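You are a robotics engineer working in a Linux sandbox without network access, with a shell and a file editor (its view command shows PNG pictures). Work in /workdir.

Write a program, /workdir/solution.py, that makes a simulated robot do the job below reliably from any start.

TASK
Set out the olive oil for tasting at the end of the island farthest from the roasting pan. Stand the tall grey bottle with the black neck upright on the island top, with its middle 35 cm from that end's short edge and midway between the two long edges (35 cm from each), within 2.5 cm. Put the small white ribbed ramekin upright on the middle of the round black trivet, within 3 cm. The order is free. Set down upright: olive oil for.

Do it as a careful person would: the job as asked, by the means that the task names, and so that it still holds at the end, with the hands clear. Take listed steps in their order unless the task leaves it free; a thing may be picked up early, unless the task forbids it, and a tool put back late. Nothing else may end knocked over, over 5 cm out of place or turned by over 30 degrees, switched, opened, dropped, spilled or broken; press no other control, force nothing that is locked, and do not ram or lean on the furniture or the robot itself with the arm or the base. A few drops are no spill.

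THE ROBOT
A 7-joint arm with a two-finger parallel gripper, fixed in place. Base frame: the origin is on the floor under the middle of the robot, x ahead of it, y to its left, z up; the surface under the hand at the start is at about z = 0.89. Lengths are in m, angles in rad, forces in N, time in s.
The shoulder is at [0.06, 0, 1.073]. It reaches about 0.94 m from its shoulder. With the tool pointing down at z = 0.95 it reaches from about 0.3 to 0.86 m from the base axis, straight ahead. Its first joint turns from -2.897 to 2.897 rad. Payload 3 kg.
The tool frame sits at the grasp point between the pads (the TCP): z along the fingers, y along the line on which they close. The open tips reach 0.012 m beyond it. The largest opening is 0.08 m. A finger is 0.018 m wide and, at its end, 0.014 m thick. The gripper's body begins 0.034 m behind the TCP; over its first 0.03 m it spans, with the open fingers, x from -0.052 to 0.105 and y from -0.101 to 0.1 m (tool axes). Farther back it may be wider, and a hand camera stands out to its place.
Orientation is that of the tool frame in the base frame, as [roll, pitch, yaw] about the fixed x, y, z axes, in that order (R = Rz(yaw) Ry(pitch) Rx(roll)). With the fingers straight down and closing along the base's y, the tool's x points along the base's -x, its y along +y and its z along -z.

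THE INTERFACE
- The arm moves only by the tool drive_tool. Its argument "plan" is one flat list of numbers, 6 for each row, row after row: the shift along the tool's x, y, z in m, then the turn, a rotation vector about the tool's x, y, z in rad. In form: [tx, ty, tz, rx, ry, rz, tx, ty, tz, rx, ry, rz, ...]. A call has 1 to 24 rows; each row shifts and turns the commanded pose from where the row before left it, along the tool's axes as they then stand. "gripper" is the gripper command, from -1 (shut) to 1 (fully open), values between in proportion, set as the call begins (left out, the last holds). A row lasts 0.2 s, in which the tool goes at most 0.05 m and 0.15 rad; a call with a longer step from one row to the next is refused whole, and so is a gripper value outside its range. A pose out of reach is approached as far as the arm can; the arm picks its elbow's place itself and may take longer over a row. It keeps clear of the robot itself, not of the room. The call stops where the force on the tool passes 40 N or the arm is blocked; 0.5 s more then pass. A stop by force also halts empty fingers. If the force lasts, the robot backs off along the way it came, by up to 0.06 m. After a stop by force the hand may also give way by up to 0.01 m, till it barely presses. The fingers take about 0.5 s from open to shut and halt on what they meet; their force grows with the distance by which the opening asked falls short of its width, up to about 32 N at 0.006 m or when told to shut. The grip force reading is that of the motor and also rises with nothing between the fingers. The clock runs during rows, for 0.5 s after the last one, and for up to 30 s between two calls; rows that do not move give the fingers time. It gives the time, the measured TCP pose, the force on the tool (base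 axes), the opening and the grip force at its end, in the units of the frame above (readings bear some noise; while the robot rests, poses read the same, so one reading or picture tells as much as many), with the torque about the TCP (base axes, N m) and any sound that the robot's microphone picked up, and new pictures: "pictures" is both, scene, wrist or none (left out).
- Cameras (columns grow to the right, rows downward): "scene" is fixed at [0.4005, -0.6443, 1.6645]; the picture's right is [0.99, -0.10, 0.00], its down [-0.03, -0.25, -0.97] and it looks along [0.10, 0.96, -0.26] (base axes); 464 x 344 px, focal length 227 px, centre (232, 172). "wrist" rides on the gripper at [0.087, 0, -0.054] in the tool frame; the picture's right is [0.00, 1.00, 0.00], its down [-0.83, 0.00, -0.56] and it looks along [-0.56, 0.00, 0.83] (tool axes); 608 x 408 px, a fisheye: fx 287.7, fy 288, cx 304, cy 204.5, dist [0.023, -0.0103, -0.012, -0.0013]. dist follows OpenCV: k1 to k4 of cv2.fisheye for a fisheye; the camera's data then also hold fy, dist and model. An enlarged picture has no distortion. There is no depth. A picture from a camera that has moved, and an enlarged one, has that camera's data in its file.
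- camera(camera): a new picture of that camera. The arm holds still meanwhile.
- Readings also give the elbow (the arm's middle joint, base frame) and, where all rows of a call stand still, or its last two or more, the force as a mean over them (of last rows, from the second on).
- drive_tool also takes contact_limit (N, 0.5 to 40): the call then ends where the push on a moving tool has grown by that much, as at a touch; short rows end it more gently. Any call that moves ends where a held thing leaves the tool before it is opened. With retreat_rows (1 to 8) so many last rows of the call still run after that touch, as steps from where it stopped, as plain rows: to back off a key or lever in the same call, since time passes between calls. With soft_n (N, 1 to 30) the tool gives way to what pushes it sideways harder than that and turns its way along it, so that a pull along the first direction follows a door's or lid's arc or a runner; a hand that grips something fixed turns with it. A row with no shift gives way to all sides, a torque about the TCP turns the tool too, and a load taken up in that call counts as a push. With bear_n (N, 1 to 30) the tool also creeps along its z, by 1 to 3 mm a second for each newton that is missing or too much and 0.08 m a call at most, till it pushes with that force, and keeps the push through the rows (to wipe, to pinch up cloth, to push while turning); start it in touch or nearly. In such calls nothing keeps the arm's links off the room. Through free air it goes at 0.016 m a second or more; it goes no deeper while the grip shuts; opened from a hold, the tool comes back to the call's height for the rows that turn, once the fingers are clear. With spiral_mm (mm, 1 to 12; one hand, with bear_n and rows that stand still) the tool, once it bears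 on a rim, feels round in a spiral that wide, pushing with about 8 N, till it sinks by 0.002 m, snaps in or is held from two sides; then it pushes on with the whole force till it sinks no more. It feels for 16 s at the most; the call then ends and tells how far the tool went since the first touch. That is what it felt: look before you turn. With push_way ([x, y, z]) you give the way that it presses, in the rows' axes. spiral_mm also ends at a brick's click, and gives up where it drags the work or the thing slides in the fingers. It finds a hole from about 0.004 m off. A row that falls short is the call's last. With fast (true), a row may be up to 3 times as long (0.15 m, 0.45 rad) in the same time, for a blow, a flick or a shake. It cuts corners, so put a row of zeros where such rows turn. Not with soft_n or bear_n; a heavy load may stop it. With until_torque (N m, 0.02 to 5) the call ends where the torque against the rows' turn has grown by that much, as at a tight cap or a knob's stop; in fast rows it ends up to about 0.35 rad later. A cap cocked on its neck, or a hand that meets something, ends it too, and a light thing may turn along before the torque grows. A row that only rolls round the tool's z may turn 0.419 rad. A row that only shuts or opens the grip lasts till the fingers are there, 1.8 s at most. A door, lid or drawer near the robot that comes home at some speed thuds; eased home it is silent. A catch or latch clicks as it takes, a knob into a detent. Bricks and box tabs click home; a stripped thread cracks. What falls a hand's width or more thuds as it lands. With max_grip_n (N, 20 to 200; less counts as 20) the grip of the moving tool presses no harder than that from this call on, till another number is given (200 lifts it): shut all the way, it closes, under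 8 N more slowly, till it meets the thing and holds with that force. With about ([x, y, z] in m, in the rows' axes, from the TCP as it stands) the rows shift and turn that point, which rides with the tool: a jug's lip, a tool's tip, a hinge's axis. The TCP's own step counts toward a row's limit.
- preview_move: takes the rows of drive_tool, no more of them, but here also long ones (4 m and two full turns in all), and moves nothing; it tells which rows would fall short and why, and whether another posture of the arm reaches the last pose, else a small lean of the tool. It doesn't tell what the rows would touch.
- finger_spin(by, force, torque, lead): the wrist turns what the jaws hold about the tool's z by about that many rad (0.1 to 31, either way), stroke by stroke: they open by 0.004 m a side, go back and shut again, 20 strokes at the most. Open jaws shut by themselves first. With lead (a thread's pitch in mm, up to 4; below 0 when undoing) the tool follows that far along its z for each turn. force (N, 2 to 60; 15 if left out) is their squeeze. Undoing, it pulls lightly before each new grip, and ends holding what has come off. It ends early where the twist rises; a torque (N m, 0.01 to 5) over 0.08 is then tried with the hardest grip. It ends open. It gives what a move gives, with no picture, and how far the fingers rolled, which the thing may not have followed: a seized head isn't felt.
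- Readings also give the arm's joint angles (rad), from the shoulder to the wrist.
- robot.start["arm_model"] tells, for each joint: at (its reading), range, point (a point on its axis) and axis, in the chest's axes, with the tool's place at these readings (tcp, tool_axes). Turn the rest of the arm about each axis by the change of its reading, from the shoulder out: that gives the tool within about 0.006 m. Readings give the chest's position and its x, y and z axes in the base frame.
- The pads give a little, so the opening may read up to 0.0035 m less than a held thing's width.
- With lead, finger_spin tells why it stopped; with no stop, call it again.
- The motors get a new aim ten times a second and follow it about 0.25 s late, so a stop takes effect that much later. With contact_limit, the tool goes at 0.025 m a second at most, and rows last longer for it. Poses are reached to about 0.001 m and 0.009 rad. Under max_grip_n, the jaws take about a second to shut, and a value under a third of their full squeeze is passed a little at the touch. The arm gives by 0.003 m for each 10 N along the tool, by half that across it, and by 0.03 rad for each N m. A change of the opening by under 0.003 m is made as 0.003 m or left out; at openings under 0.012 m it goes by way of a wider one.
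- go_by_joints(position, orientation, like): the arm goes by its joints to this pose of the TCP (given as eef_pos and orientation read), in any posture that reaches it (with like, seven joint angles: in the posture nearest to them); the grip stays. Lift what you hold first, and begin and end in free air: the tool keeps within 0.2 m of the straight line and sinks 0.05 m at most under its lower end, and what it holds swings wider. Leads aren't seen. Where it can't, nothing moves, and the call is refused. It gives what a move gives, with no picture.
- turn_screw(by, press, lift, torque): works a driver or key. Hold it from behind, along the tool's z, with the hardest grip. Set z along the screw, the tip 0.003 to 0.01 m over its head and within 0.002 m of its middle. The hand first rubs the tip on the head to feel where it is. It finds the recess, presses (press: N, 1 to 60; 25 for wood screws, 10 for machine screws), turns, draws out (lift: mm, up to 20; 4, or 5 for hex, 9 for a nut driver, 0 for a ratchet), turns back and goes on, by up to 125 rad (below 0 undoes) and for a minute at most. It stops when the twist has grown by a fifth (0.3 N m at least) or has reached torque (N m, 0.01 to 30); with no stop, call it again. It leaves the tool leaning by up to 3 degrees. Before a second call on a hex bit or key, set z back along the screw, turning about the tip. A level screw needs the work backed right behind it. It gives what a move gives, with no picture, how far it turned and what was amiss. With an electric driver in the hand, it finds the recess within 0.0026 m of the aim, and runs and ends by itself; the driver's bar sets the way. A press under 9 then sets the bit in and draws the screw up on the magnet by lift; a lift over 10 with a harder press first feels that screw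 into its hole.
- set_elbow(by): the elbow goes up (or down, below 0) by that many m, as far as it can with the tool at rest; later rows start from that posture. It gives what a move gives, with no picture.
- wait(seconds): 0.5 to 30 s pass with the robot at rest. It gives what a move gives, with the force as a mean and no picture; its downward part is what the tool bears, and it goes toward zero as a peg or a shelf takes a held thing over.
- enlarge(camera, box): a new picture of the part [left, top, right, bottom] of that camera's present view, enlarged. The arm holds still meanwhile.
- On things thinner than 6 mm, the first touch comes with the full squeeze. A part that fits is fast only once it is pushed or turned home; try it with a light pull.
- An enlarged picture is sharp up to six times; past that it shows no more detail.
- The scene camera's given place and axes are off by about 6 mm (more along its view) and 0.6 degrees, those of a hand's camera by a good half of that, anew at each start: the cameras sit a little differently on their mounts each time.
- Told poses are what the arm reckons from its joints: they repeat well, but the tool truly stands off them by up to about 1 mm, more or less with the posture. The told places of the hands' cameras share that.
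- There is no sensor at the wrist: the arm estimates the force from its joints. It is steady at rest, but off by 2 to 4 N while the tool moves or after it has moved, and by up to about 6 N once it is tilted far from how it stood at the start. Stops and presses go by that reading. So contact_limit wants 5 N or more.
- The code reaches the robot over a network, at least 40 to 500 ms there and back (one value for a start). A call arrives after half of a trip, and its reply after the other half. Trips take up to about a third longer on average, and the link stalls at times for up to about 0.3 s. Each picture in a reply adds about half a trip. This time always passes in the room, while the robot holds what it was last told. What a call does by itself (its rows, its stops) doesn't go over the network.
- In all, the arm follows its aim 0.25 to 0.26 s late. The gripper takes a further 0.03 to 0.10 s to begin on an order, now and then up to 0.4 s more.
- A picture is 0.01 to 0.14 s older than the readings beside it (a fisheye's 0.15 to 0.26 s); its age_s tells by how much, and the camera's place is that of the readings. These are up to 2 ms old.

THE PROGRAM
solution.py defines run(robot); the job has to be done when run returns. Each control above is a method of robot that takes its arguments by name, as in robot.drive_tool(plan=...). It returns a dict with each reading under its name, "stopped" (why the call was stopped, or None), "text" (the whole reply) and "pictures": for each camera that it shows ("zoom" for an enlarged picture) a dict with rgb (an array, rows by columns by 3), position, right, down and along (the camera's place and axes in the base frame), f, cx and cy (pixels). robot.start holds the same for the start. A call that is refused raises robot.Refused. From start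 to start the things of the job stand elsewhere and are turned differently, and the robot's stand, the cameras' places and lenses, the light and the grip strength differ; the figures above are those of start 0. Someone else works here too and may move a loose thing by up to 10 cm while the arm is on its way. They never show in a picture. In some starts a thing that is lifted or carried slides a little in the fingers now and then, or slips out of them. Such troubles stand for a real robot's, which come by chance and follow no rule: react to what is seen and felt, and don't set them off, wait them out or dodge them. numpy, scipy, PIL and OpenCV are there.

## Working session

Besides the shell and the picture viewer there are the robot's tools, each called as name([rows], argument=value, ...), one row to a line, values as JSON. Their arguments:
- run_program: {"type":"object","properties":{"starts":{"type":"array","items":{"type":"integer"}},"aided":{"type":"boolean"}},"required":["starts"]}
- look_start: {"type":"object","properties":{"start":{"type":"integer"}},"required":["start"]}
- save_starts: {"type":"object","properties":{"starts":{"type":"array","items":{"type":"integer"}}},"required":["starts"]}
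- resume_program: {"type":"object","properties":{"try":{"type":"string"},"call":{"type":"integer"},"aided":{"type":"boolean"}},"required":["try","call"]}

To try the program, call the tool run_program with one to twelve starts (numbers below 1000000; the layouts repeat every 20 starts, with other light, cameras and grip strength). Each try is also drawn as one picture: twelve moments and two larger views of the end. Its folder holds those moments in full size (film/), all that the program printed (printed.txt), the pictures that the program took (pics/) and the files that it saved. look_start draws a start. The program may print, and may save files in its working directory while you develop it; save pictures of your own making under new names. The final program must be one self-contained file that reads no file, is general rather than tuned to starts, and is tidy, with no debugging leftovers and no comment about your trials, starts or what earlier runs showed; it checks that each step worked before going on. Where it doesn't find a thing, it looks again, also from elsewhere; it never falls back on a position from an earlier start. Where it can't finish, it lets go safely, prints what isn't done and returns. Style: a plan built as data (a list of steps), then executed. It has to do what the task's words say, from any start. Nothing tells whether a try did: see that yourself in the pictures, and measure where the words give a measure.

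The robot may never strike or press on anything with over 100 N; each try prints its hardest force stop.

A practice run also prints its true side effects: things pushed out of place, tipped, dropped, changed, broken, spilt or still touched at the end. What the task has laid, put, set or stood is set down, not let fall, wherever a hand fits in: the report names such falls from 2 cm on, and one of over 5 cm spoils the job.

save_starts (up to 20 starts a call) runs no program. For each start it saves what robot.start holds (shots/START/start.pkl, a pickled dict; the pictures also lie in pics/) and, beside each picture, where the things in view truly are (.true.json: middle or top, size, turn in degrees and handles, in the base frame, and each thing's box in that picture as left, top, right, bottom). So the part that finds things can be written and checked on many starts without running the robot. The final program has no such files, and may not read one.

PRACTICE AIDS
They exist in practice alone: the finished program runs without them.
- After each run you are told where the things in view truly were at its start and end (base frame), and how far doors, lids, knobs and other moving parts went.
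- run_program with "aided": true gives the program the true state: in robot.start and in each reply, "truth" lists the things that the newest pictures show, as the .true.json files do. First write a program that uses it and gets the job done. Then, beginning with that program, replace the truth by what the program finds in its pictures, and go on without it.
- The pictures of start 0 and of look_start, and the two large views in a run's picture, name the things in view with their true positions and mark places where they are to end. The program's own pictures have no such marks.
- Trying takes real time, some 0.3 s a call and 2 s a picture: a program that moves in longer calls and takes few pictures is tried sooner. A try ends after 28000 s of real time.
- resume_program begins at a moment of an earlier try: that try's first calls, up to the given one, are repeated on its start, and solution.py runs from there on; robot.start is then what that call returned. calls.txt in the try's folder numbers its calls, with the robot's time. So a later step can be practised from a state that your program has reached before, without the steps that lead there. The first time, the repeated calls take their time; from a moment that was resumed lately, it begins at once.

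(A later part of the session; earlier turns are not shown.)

View /tmp/m_scene_0.png

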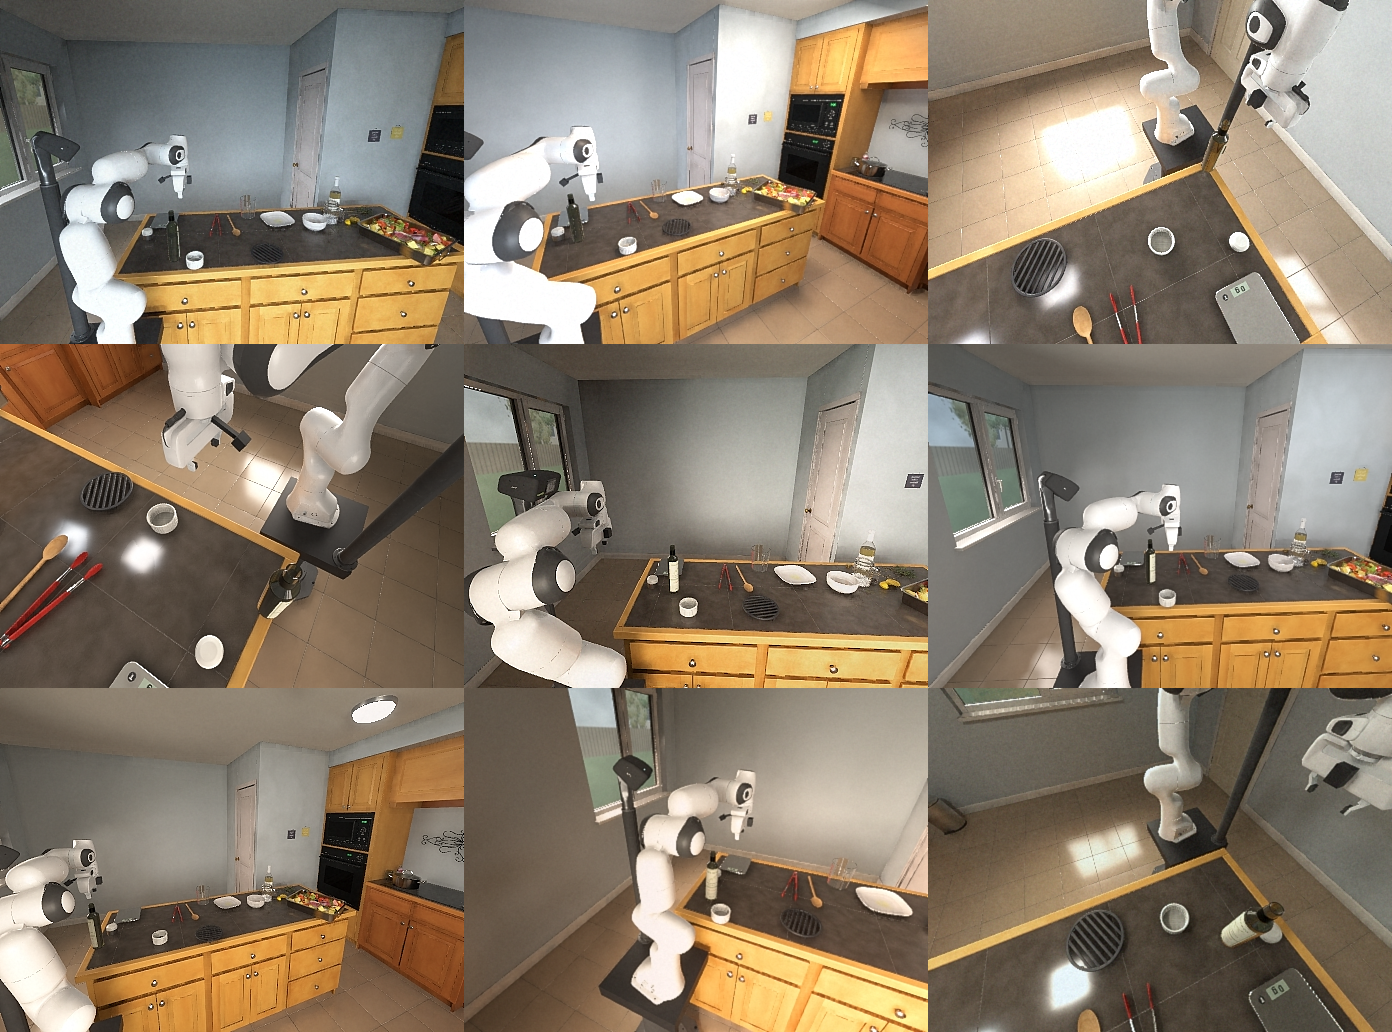

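View /tmp/m_scene_9.png

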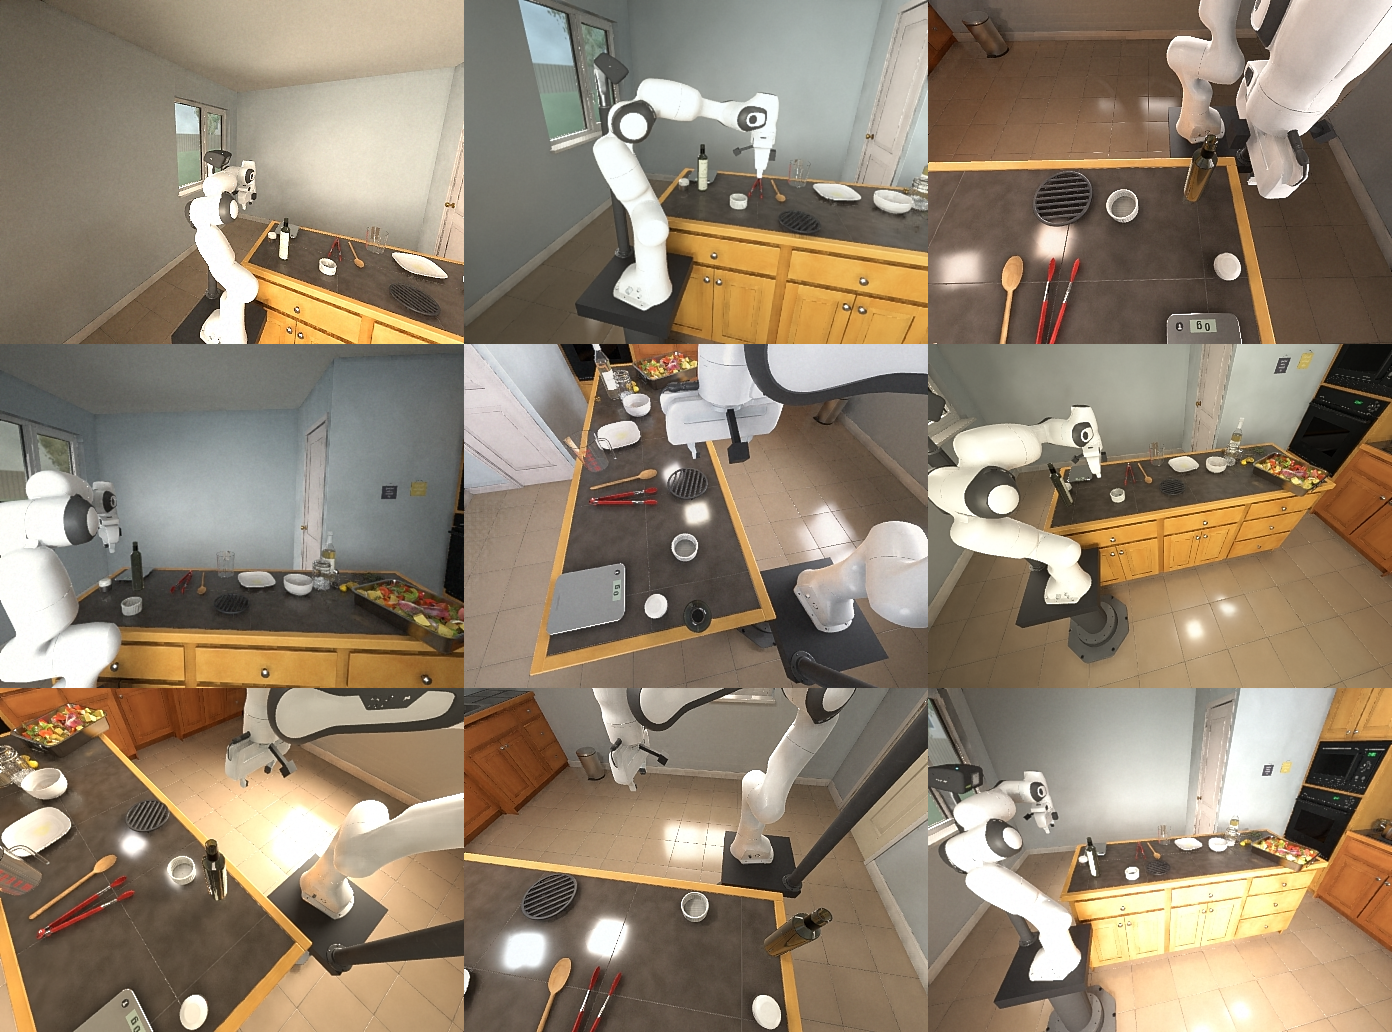

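View /tmp/m_wrist_0.png

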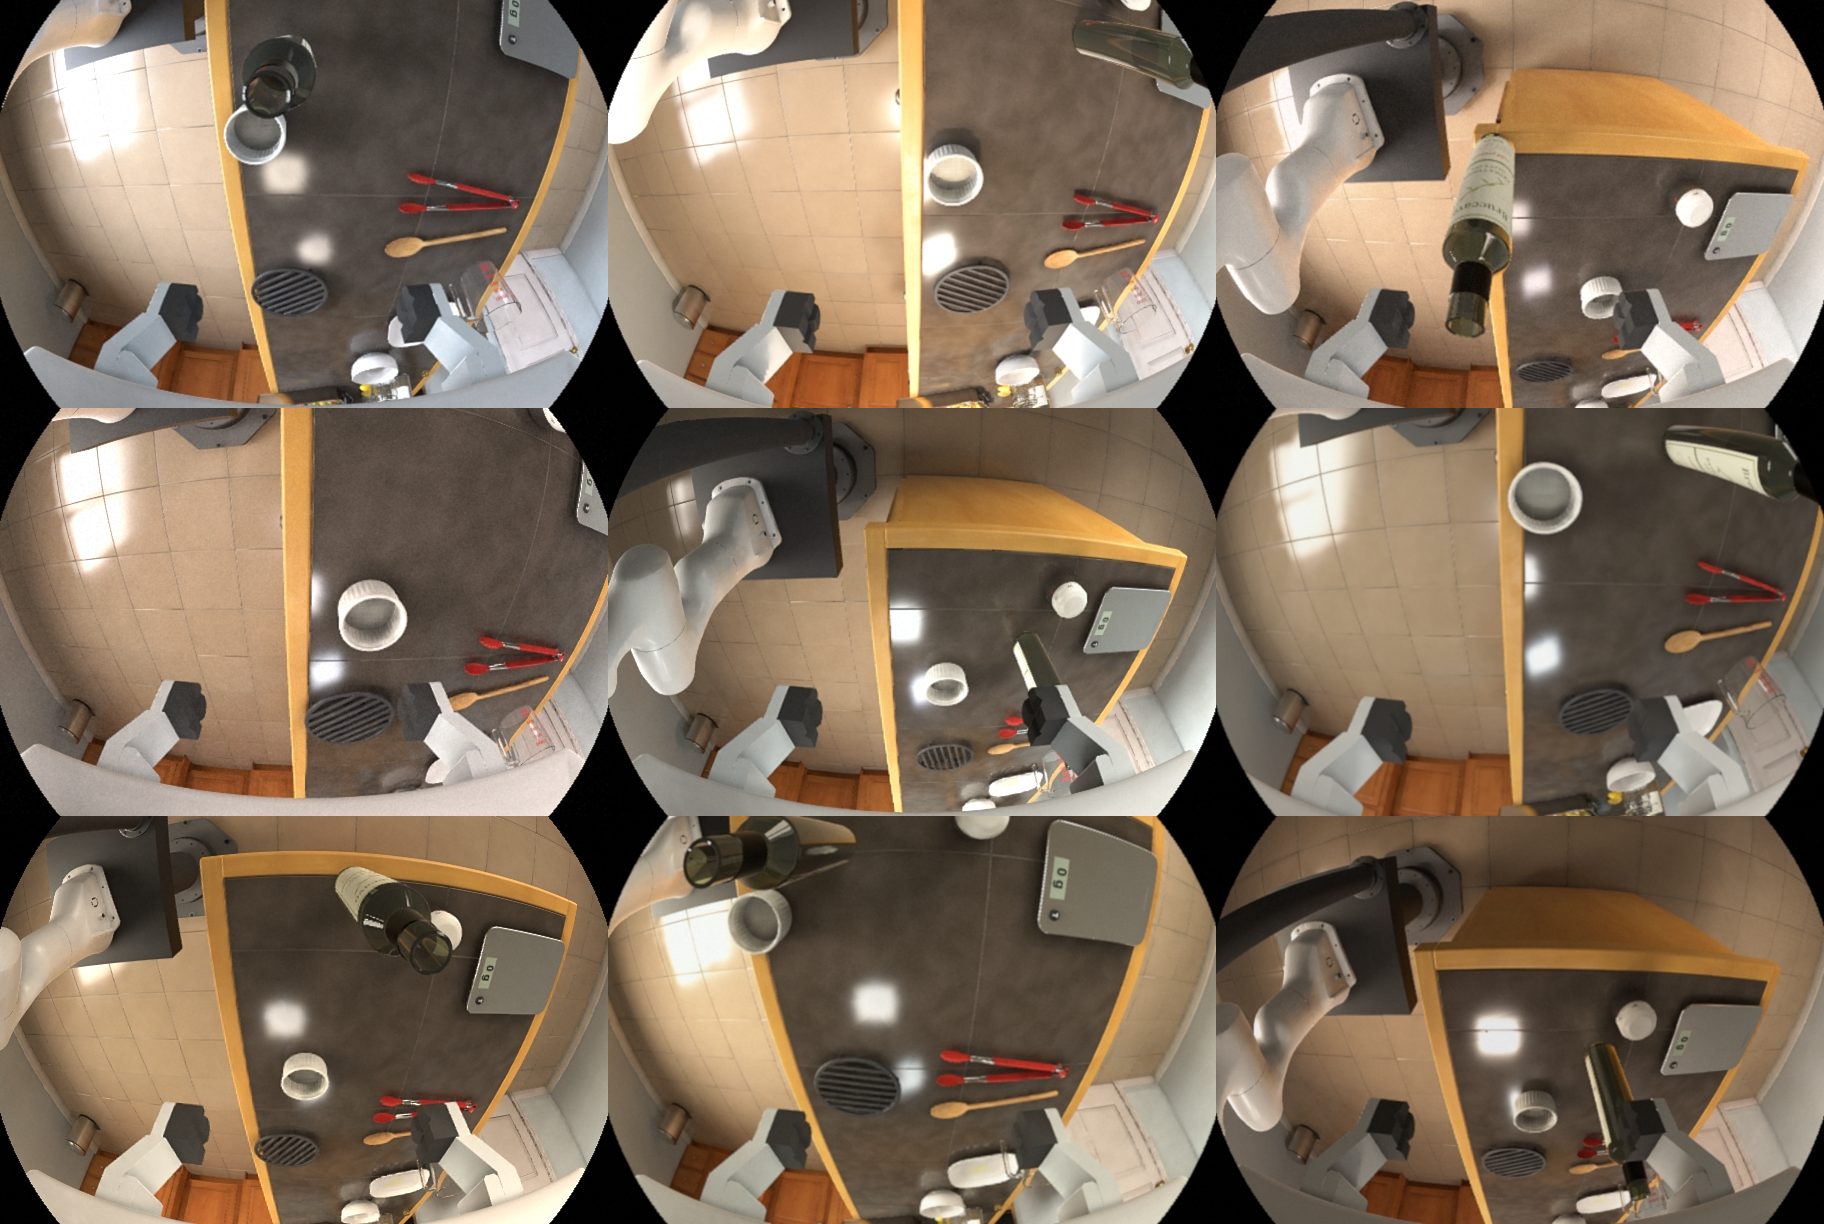

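View /tmp/m_wrist_9.png

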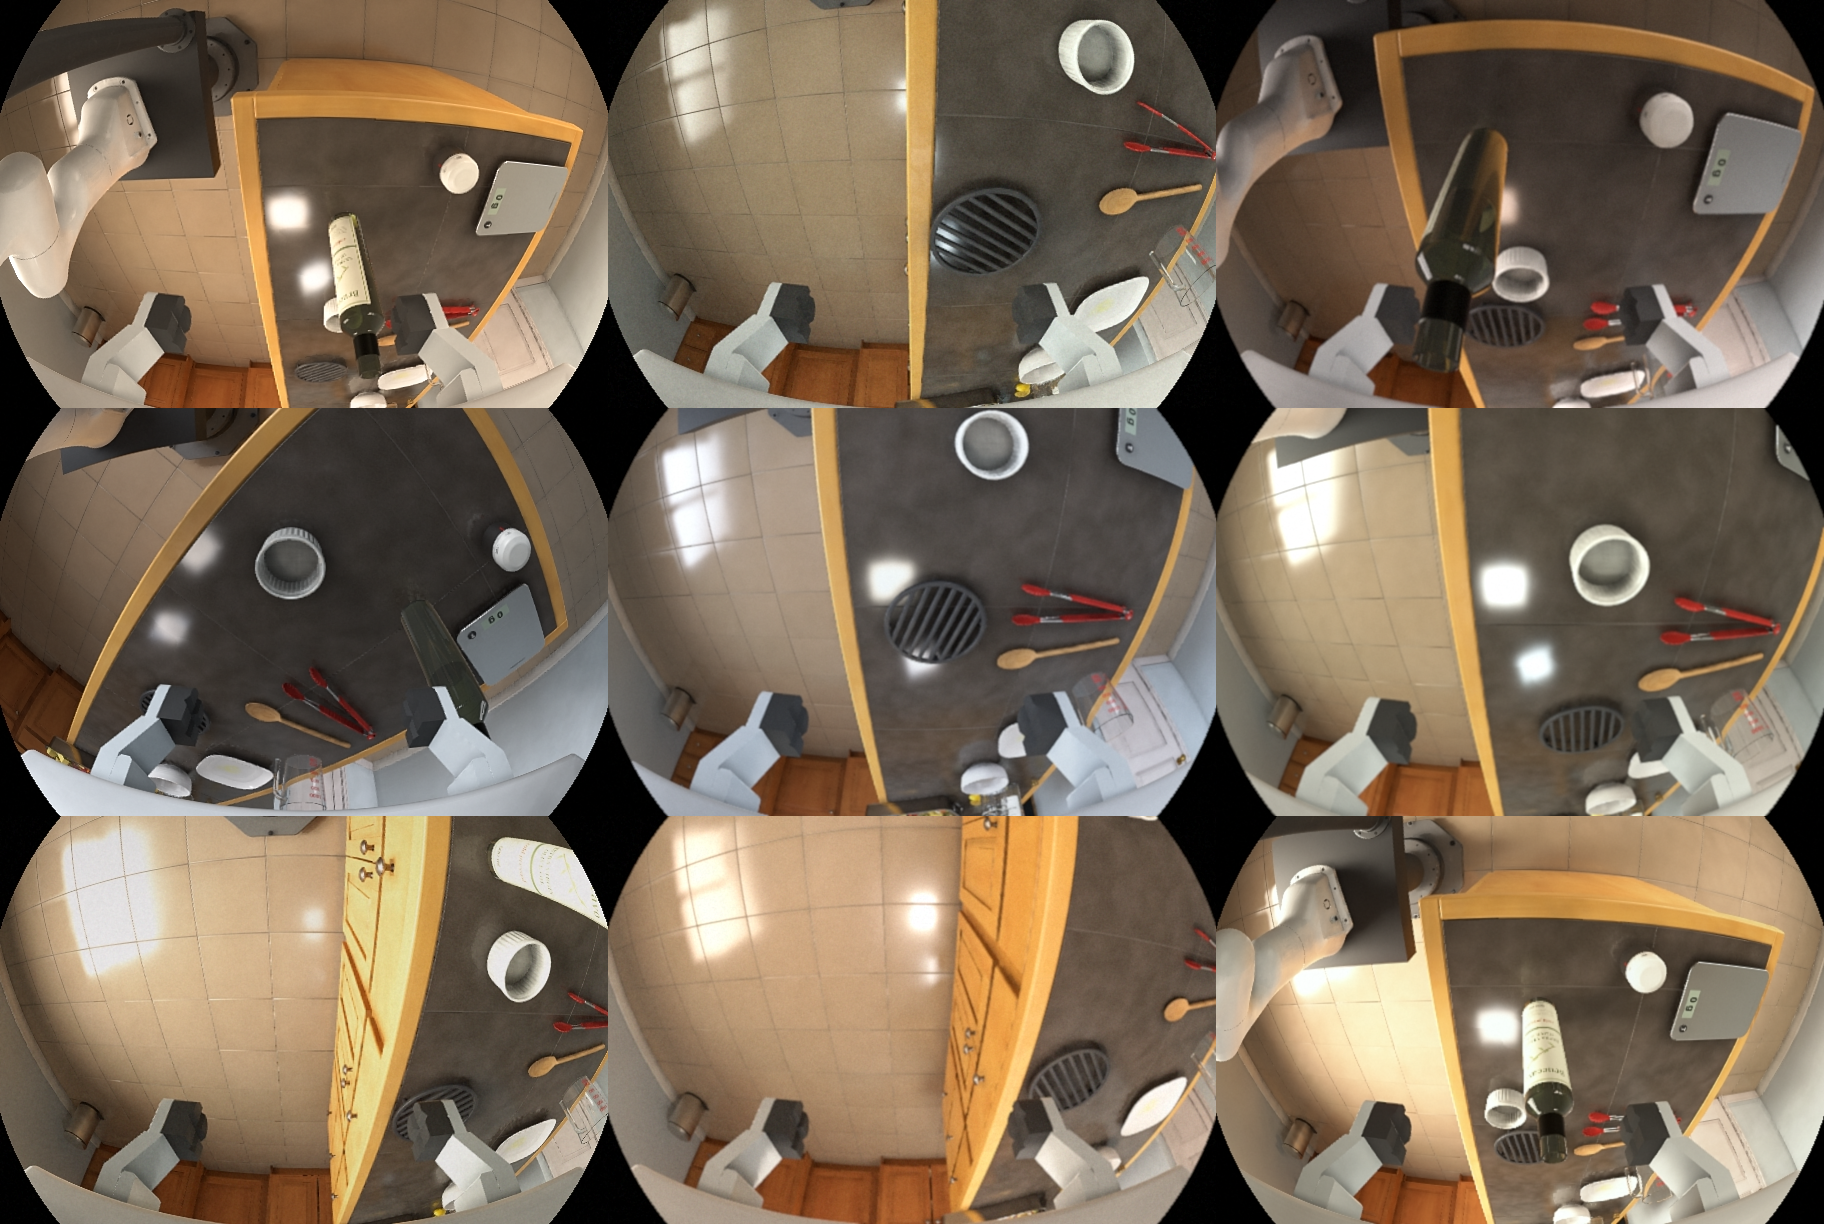

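```bash
mkdir -p /workdir/dev && cd /workdir && cat > dev/base.py <<'EOF'
import numpy as np, pickle, time
from scipy.spatial.transform import Rotation as Rot
def rz(a): return Rot.from_rotvec([0,0,a]).as_matrix()
def ry(a): return Rot.from_rotvec([0,a,0]).as_matrix()
DOWN=np.diag([-1.,1,-1])
def hand(yaw,tilt=0.): return rz(yaw)@DOWN@ry(tilt)
class A:
    def __init__(s,robot):
        s.r=robot; s.last=robot.start; s.shots=[]; s.truth={}
        s.note(robot.start)
    def note(s,o):
        s.last=o
        t=o.get('truth')
        if t:
            for th in (t['things'] if isinstance(t,dict) else t): s.truth[th['name']]=th
        return o
    @property
    def p(s): return np.array(s.last['eef_pos'])
    @property
    def R(s): return Rot.from_euler('xyz',s.last['orientation']).as_matrix()
    def move(s,p,R=None,step=0.04,turn=0.12,**kw):
        p=np.array(p,float); R=s.R if R is None else R
        p0,R0=s.p,s.R
        rv=Rot.from_matrix(R0.T@R).as_rotvec()
        n=int(max(1,np.ceil(np.linalg.norm(p-p0)/step),np.ceil(np.linalg.norm(rv)/turn)))
        rows=[]
        for i in range(n):
            Ri=R0@Rot.from_rotvec(rv*i/n).as_matrix()
            rows.append(list(Ri.T@(p-p0)/n)+list(rv/n))
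        for k in range(0,n,24):
            o=s.note(s.r.drive_tool(plan=[float(v) for r in rows[k:k+24] for v in r],**kw))
            if o['stopped']: break
        print('move',np.round(p,3),'err',np.round(s.p-p,4),round(np.linalg.norm(Rot.from_matrix(s.R.T@R).as_rotvec()),4),'t',o['t'],'q',o['joint angles'],'F',o['ft_force'],'w',o['gripper_width'],o['stopped'])
        return o
    def grip(s,g,**kw):
        o=s.note(s.r.drive_tool(plan=[0.]*6,gripper=g,**kw)); print('grip',g,o['gripper_width'],o['grip_force'],o['ft_force'],o['t'],o['eef_pos']); return o
    def look(s,tag,cam='wrist'):
        o=s.r.camera(camera=cam); 
        if 'eef_pos' in o: s.note(o)
        s.shots.append(dict(tag=tag,pic=o['pictures'][cam],p=s.p,R=s.R,truth=dict(s.truth),w=s.last['gripper_width'])); return o
    def zoom(s,tag,box,cam='wrist'):
        o=s.r.enlarge(camera=cam,box=box)
        s.shots.append(dict(tag=tag,pic=o['pictures']['zoom'],p=s.p,R=s.R,truth=dict(s.truth))); return o
    def save(s): pickle.dump(s.shots,open('shots.pkl','wb'))
EOF
cat > dev/e1.py <<'EOF'
def run(robot):
    a=A(robot)
    print(robot.start.get('truth'))
    print([m for m in dir(robot) if not m.startswith('_')])
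    b=np.array(a.truth['olive oil bottle']['centre']); rk=np.array(a.truth['ramekin']['centre']); tv=np.array(a.truth['trivet']['top'])
    a.move([a.p[0],a.p[1],1.42])
    o=a.look('up'); print(o['text']); print(list(o))
    a.move([0.1,0.55,1.42],hand(0)); a.look('s1')
    a.move([0.3,0.55,1.42],hand(0,0.6)); a.look('s2')
    a.move([0.3,0.45,1.42],hand(1.2,0.0)); a.look('s3')
    # side view of the bottle
    d=b[:2]/np.linalg.norm(b[:2]); yaw=np.arctan2(d[1],d[0])
    a.move([*(b[:2]-0.16*d),1.3],hand(yaw,-0.3))
    a.move([*(b[:2]-0.16*d),1.16],hand(yaw,-0.3)); a.look('side')
    o=a.zoom('sidez',[204,60,404,330]); print(o['text']); print({k:v for k,v in o['pictures']['zoom'].items() if k!='rgb'},o['pictures']['zoom']['rgb'].shape)
    a.zoom('sidez2',[254,200,354,300])
    a.move([*(b[:2]-0.16*d),1.3],hand(yaw,0))
    a.move([*b[:2],1.25],hand(yaw)); a.look('hover')
    a.move([*b[:2],1.19],hand(yaw)); a.look('hover2')
    a.move([*b[:2],1.143],hand(yaw),step=0.02); a.look('at')
    a.grip(-1)
    print(robot.wait(seconds=0.5)['text'])
    a.move([*b[:2],1.163],hand(yaw),step=0.005); a.look('lifted')
    print(robot.wait(seconds=0.5)['text'])
    g=np.array([0.35,0.66])
    a.move([*g,1.163],hand(yaw),step=0.015); a.look('carried')
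    o=a.move([*g,1.135],hand(yaw),step=0.004,contact_limit=5); print(o['text'])
    print(robot.wait(seconds=0.5)['text'])
    a.grip(1)
    a.move([*g,1.25],hand(yaw)); a.look('after')
    a.move([*rk[:2],1.25],hand(0)); a.look('rk high')
    a.move([*rk[:2],1.05],hand(0)); a.look('rk low')
    a.zoom('rkz',[234,100,374,240])
    a.move([*rk[:2],1.25],hand(0))
    a.move([tv[0]-0.05,tv[1]-0.03,1.1],hand(0.5)); a.look('tv')
    a.save()
EOF
cat dev/base.py dev/e1.py > solution.py
```

```text
(no output)
```

run_program(starts=[4], aided=true)

```text
start 4: the program ran to its end; ended at 44 s after 40 calls; force stops 0; side effects: none; picture: runs/002_start4/film.png
truly, at the start (base frame, m): olive oil bottle middle [0.228, 0.619, 1.03], turned 51.0 degrees; island near end top [0.42, 0.76, 0.89], turned -90.0 degrees; ramekin middle [0.325, 0.459, 0.913], turned -61.0 degrees; trivet top [0.686, 0.49, 0.908], turned -167.0 degrees; dial middle [0.1, 0.66, 0.938], turned to 0.0 degrees (shut 0.0, open 355.0)
truly, at the end (base frame, m): olive oil bottle middle [0.348, 0.66, 1.03], turned 50.0 degrees; island near end top [0.42, 0.76, 0.89], turned -90.0 degrees; ramekin middle [0.325, 0.459, 0.913], turned -61.0 degrees; trivet top [0.686, 0.49, 0.908], turned -167.0 degrees; trivet middle [0.686, 0.49, 0.899], turned -167.0 degrees; wooden spoon middle [0.64, 0.77, 0.898], turned -82.0 degrees; tongs middle [0.544, 0.763, 0.905], turned -94.0 degrees
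truly, parts that move: dial turns from 0 (shut) to 355 (open) degrees: 0 at the start, 0 to 0 on the way, 0 at the end; kitchen scale tare button slides from 0 (shut) to 2 (open) mm: -0 at the start, -0 to -0 on the way, -0 at the end; towel drawer slides from 0 (shut) to 400 (open) mm: 0 at the start, 0 to 0 on the way, 0 at the end
.26, -0.058, 1.491, 0.014, 1.389, 0.082]
elbow: [0.0989, 0.1561, 1.3571]
chest position: [0.0, 0.0, 1.073]
chest axes: [[1.0, 0.0, 0.0], [0.0, 1.0, -0.0001], [0.0, 0.0001, 1.0]]
move [0.35  0.66  1.163] err [-0.0006  0.0006  0.    ] 0.0024 t 26.1 q [1.203, 0.614, -0.079, 0.949, 0.045, 1.578, -0.077] F [0.1, 0.5, -6.3] w 0.0281 None
move [0.35  0.66  1.135] err [0.0004 0.0003 0.0077] 0.0076 t 28.8 q [1.199, 0.597, -0.072, 1.028, 0.047, 1.52, -0.079] F [-0.2, -2.0, -6.8] w 0.0281 stopped in row 8: the force on the tool changed by as much as was asked; the commanded pose now lies on the row's line, as far along as the tool got
t: 28.8
eef_pos: [0.3504, 0.6603, 1.1427]
orientation: [3.135, -0.002, -1.927]
ft_force: [-0.2, -2.0, -6.8]
wrist_torque: [0.08, -0.01, 0.04]
gripper_width: 0.0281
grip_force: 21.4
joint angles: [1.199, 0.597, -0.072, 1.028, 0.047, 1.52, -0.079]
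elbow: [0.1551, 0.227, 1.288]
joints allow a turn about the tool's z of: [2.269, -3.665]
chest position: [0.0001, 0.0, 1.073]
chest axes: [[1.0, 0.0, -0.0001], [0.0, 1.0, -0.0001], [0.0001, 0.0001, 1.0]]
stopped in row 8: the force on the tool changed by as much as was asked; the commanded pose now lies on the row's line, as far along as the tool got
t: 30.0
eef_pos: [0.3504, 0.6604, 1.1427]
orientation: [3.135, -0.002, -1.927]
ft_force: [-0.1, -1.9, -7.5]
mean force: [-0.13, -1.92, -7.27]
wrist_torque: [0.06, 0.01, 0.03]
gripper_width: 0.0281
grip_force: 22.3
joint angles: [1.199, 0.599, -0.073, 1.026, 0.047, 1.52, -0.079]
elbow: [0.1551, 0.227, 1.288]
chest position: [0.0001, 0.0, 1.073]
chest axes: [[1.0, 0.0, -0.0001], [0.0, 1.0, -0.0001], [0.0001, 0.0001, 1.0]]
grip 1 0.0795 0.1 [0.4, 0.1, -1.4] 31.2 [0.3503, 0.6601, 1.1431]
move [0.35 0.66 1.25] err [-0.0003 -0.0003 -0.0403] 0.0034 t 32.6 q [1.176, 0.813, -0.061, 0.475, 0.047, 1.852, -0.073] F [1.1, -0.6, -1.2] w 0.0795 None
move [0.325 0.459 1.25 ] err [-0.0003 -0.0006  0.0003] 0.0049 t 36.0 q [1.232, -0.091, -0.175, 1.712, -0.016, 1.522, 1.063] F [-0.2, 0.1, 0.0] w 0.0795 None
move [0.325 0.459 1.05 ] err [ 0.0007  0.0006 -0.0003] 0.0063 t 38.3 q [1.185, -0.03, -0.136, 2.162, -0.007, 1.007, 1.047] F [0.4, -0.7, -0.8] w 0.0795 None
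move [0.325 0.459 1.25 ] err [-0.0001 -0.0001  0.0003] 0.0026 t 40.7 q [1.145, -0.091, -0.093, 1.714, -0.01, 1.517, 1.051] F [0.8, 0.3, -1.8] w 0.0795 None
move [0.636 0.46  1.1  ] err [-0.0005 -0.0006 -0.001 ] 0.0067 t 43.2 q [0.771, 0.656, -0.164, 1.049, 0.106, 1.443, 0.133] F [-1.0, -0.2, 0.7] w 0.0795 None
```

```bash
cd /workdir; ls runs/002_start4 runs/002_start4/pics | head -60; head -c 6000 runs/002_start4/printed.txt | cut -c1-900; cat > dev/mont.py <<'EOF'
import sys,pickle,numpy as np,cv2
def mont(ims,cols,path,scale=1.0,labels=None):
    ims=[cv2.resize(np.ascontiguousarray(i),None,fx=scale,fy=scale,interpolation=cv2.INTER_AREA) if scale!=1 else np.ascontiguousarray(i) for i in ims]
    ims=[i if i.ndim==3 else np.dstack([i]*3) for i in ims]
    h=max(i.shape[0] for i in ims); w=max(i.shape[1] for i in ims); rows=-(-len(ims)//cols)
    M=np.zeros((rows*h,cols*w,3),np.uint8)
    for k,i in enumerate(ims):
        M[k//cols*h:k//cols*h+i.shape[0],k%cols*w:k%cols*w+i.shape[1]]=i
        if labels: cv2.putText(M,str(labels[k]),(k%cols*w+4,k//cols*h+14),0,0.5,(0,255,0),1)
    cv2.imwrite(path,M[...,::-1])
if __name__=='__main__':
    S=pickle.load(open(sys.argv[1],'rb')); tags=sys.argv[2].split(',')
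    S=[s for s in S if s['tag'] in tags]
    mont([s['pic']['rgb'] for s in S],int(sys.argv[3]),'/tmp/m.png',labels=[s['tag'] for s in S])
EOF
python3 dev/mont.py runs/002_start4/shots.pkl "s1,s2,side,hover,at,carried,rk high,rk low,tv" 3; cp /tmp/m.png /tmp/m1.png;  python3 dev/mont.py runs/002_start4/shots.pkl "sidez,sidez2,rkz" 3
```

```text
runs/002_start4:
calls.txt
film
film.png
pics
printed.txt
shots.pkl
solution.py

runs/002_start4/pics:
000_scene.json
000_scene.png
000_wrist.json
000_wrist.png
002_wrist.json
002_wrist.png
004_wrist.json
004_wrist.png
006_wrist.json
006_wrist.png
008_wrist.json
008_wrist.png
012_wrist.json
012_wrist.png
013_zoom.json
013_zoom.png
014_zoom.json
014_zoom.png
018_wrist.json
018_wrist.png
020_wrist.json
020_wrist.png
022_wrist.json
022_wrist.png
027_wrist.json
027_wrist.png
031_wrist.json
031_wrist.png
037_wrist.json
037_wrist.png
039_wrist.json
039_wrist.png
042_wrist.json
042_wrist.png
043_zoom.json
043_zoom.png
046_wrist.json
046_wrist.png
[{'name': 'olive oil bottle', 'centre': [0.228, 0.619, 1.03], 'size': [0.058, 0.058, 0.28], 'yaw': 51.0, 'tilt': 0, 'foot_top_z': [0.89, 1.17]}, {'name': 'island near end', 'top': [0.42, 0.76, 0.89], 'size': [0.44, 0.76], 'yaw': -90.0}, {'name': 'ramekin', 'centre': [0.325, 0.459, 0.913], 'size': [0.09, 0.088, 0.046], 'yaw': -61.0, 'tilt': 0, 'foot_top_z': [0.89, 0.936]}, {'name': 'trivet', 'top': [0.686, 0.49, 0.908], 'size': [0.122, 0.122], 'yaw': -167.0}, {'name': 'dial', 'centre': [0.1, 0.66, 0.938], 'moves': 'turns', 'axis': [0.0, 0.0, -1.0], 'pivot': [0.1, 0.66, 0.929], 'now': 0.0, 'shut_open': [0.0, 355.0]}]
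['Refused', 'start']
move [-0.05   0.391  1.42 ] err [ 0.      0.     -0.1561] 0.0 t 0.8 q [1.307, -0.511, 0.394, 2.039, 0.188, 1.581, 1.656] F [0.1, -0.1, 0.3] w 0.0799 None
taken
['stopped', 'text', 'taken', 'truth', 'pictures']
move [0.1  0.55 1.42] err [-0.148  -0.157  -0.1544] 0.0008 t 1.9 q [1.304, -0.506, 0.393, 2.03, 0.187, 1.585, 1.655] F [0.4, 0.0, -1.1] w 0.0799 None
move [0.3  0.55 1.42] err [-0.3481 -0.1571 -0.1544] 0.6 t 3.1 q [1.304, -0.506, 0.393, 2.03, 0.187, 1.583, 1.655] F [0.3, 0.1, -1.2] w 0.0799 None
move [0.3  0.45 1.42] err [-0.3481 -0.0571 -0.1544] 1.2006 t 4.2 q [1.304, -0.506, 0.393, 2.03, 0.187, 1.583, 1.655] F [0.3, 0.2, -1.2] w 0.0799 None
move [0.173 0.469 1.3  ] err [-0.0003  0.0002  0.0003] 0.0028 t 7.4 q [1.384, -0.401, -0.028, 1.988, -0.054, 1.26, 0.147] F [-0.7, -0.1, -0.6] w 0.0799 None
move [0.173 0.469 1.16 ] err [ 0.0005  0.0003 -0.0001] 0.0021 t 8.8 q [1.382, -0.407, -0.033, 2.353, -0.066, 0.901, 0.164] F [1.1, -0.4, -0.5] w 0.0799 None
2.00 times; it has an f, cx and cy of its own
{'position': array([0.1401, 0.3755, 1.1852]), 'right': array([-0.9383,  0.3458,  0.0012]), 'down': array([0.2167, 0.5852, 0.7815]), 'along': array([ 0.2695,  0.7335, -0.624 ]), 'f': 576.8, 'cx': 303.8, 'cy': 328.7, 'age_s': 0.197} (608, 608, 3)
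move [0.173 0.469 1.3  ] err [-0.0007 -0.0013 -0.0002] 0.0095 t 11.3 q [1.358, -0.216, -0.019, 1.724, -0.007, 1.625, 0.119] F [0.4, -1.5, -0.2] w 0.0799 None
move [0.228 0.619 1.25 ] err [0.0008 0.     0.0003] 0.0049 t 13.8 q [1.372, 0.316, -0.086, 1.185, 0.023, 1.642, 0.075] F [0.2, 0.5, -0.8] w 0.0799 None
move [0.228 0.619 1.19 ] err [-0.0002  0.0003 -0.0006] 0.0057 t 15.9 q [1.365, 0.271, -0.072, 1.408, 0.024, 1.466, 0.077] F [1.8, -1.1, -0.8] w 0.0799 None
move [0.228 0.619 1.143] err [ 0.     -0.0006 -0.0001] 0.0079 t 17.4 q [1.36, 0.26, -0.061, 1.543, 0.012, 1.342, 0.073] F [1.2, -0.6, -1.2] w 0.0799 None
grip -1 0.0281 22.1 [1.1, -0.2, -1.7] 19.2 [0.2278, 0.6185, 1.1425]
t: 20.3
eef_pos: [0.2278, 0.6185, 1.1425]
orientation: [-3.138, -0.002, -1.917]
ft_force: [1.1, -0.1, -1.6]
mean force: [1.14, -0.36, -1.61]
wrist_torque: [0.04, 0.29, 0.22]
gripper_width: 0.0281
grip_force: 21.8
joint angles: [1.36, 0.26, -0.061, 1.543, 0.012, 1.342, 0.073]
elbow: [0.0989, 0.1561, 1.3571]
chest position: [0.0, -0.0001, 1.073]
chest axes: [[1.0, 0.0, 0.0], [0.0, 1.0, 0.0], [0.0, 0.0, 1.0]]
move [0.228 0.619 1.163] err [ 0.0001  0.0003 -0.0006] 0.0042 t 22.2 q [1.356, 0.258, -0.058, 1.494, 0.014, 1.388, 0.082] F [1.7, -2.7, -8.7] w 0.0281 None
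t: 23.7
eef_pos: [0.228, 0.6195, 1.1633]
orientation: [-3.14, 0.002, -1.927]
ft_force: [0.5, -1.3, -7.7]
mean force: [0.49, -1.26, -7.67]
wrist_torque: [0.01, 0.18, 0.06]
gripper_width: 0.0281
grip_force: 21.8
joint angles: [1.356, 0.26, -0.058, 1.491, 0.014, 1.389, 0.082]
elbow: [0.0989, 0.1561, 1.3571]
chest position: [0.0, 0.0, 1.073]
chest axes: [[1.0, 0.0, 0.0], [0.0, 1.0, -0.0001], [0.0, 0.0001, 1.0]]
move [0.35  0.66  1.163] err [-0.0006  0.0006  0.    ] 0.0024 t 26.1 q [1.203, 0.614, -0.079, 0.949, 0.045, 1.578, -0.077] F [0.1, 0.5, -6.3] w 0.0281 None
move [0.35  0.66  1.135] err [0.0004 0.0003 0.0077] 0.0076 t 28.8 q [1.199, 0.597, -0.072, 1.028, 0.047, 1.52, -0.079] F [-0.2, -2.0, -6.8] w 0.0281 stopped in row 8: the force on the tool changed by as much as was asked; the commanded pose now lies on the row's line, as far along as the tool got
t: 28.8
eef_pos: [0.3504, 0.6603, 1.1427]
orientation: [3.135, -0.002, -1.927]
ft_force: [-0.2, -2.0, -6.8]
wrist_torque: [0.08, -0.01, 0.04]
gripper_width: 0.0281
grip_force: 21.4
joint angles: [1.199, 0.597, -0.072, 1.028, 0.047, 1.52, -0.079]
elbow: [0.1551, 0.227, 1.288]
joints allow a turn about the tool's z of: [2.269, -3.665]
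chest position: [0.0001, 0.0, 1.073]
chest axes: [[1.0, 0.0, -0.0001], [0.0, 1.0, -0.0001], [0.0001, 0.0001, 1.0]]
stopped in row 8: the force on the tool changed by as much as was asked; the commanded pose now lies on the row's line, as far along as the tool got
t: 30.0
eef_pos: [0.3504, 0.6604, 1.1427]
orientation: [3.135, -0.002, -1.927]
ft_force: [-0.1, -1.9, -7.5]
mean force: [-0.13, -1.92, -7.27]
wrist_torque: [0.06, 0.01, 0.03]
gripper_width: 0.0281
grip_force: 22.3
joint angles: [1.199, 0.599, -0.073, 1.026, 0.047, 1.52, -0.079]
elbow: [0.1551, 0.227, 1.288]
chest position: [0.0001, 0.0, 1.073]
chest axes: [[1.0, 0.0, -0.0001], [0.0, 1.0, -0.0001], [0.0001, 0.0001, 1.0]]
grip 1 0.0795 0.1 [0.4, 0.1, -1.4] 31.2 [0.3503, 0.6601, 1.1431]
move [0.35 0.66 1.25] err [-0.0003 -0.0003 -0.0403] 0.0034 t 32.6 q [1.176, 0.813, -0.061, 0.475, 0.047, 1.852, -0.073] F [1.1, -0.6, -1.2] w 0.0795 None
move [0.325 0.459 1.25 ] err [-0.0003 -0.0006  0.0003] 0.0049 t 36.0 q [1.232, -0.091, -0.175, 1.712, -0.016, 1.522, 1.063] F [-0.2, 0.1, 0.0] w 0.0795 None
move [0.325 0.459 1.05 ] err [ 0.0007  0.0006 -0.0003] 0.0063 t 38.3 q [1.185, -0.03, -0.136, 2.162, -0.007, 1.007, 1.047] F [0.4, -0.7, -0.8] w 0.0795 None
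move [0.325 0.459 1.25 ] err [-0.0001 -0.0001  0.0003] 0.0026 t 40.7 q [1.145, -0.091, -0.093, 1.714, -0.01, 1.517, 1.051] F [0.8, 0.3, -1.8] w 0.0795 None
move [0.636 0.46  1.1  ] err [-0.0005 -0.0006 -0.001 ] 0.0067 t 43.2 q [0.771, 0.656, -0.164, 1.049, 0.106, 1.443, 0.133] F [-1.0, -0.2, 0.7] w 0.0795 None
```

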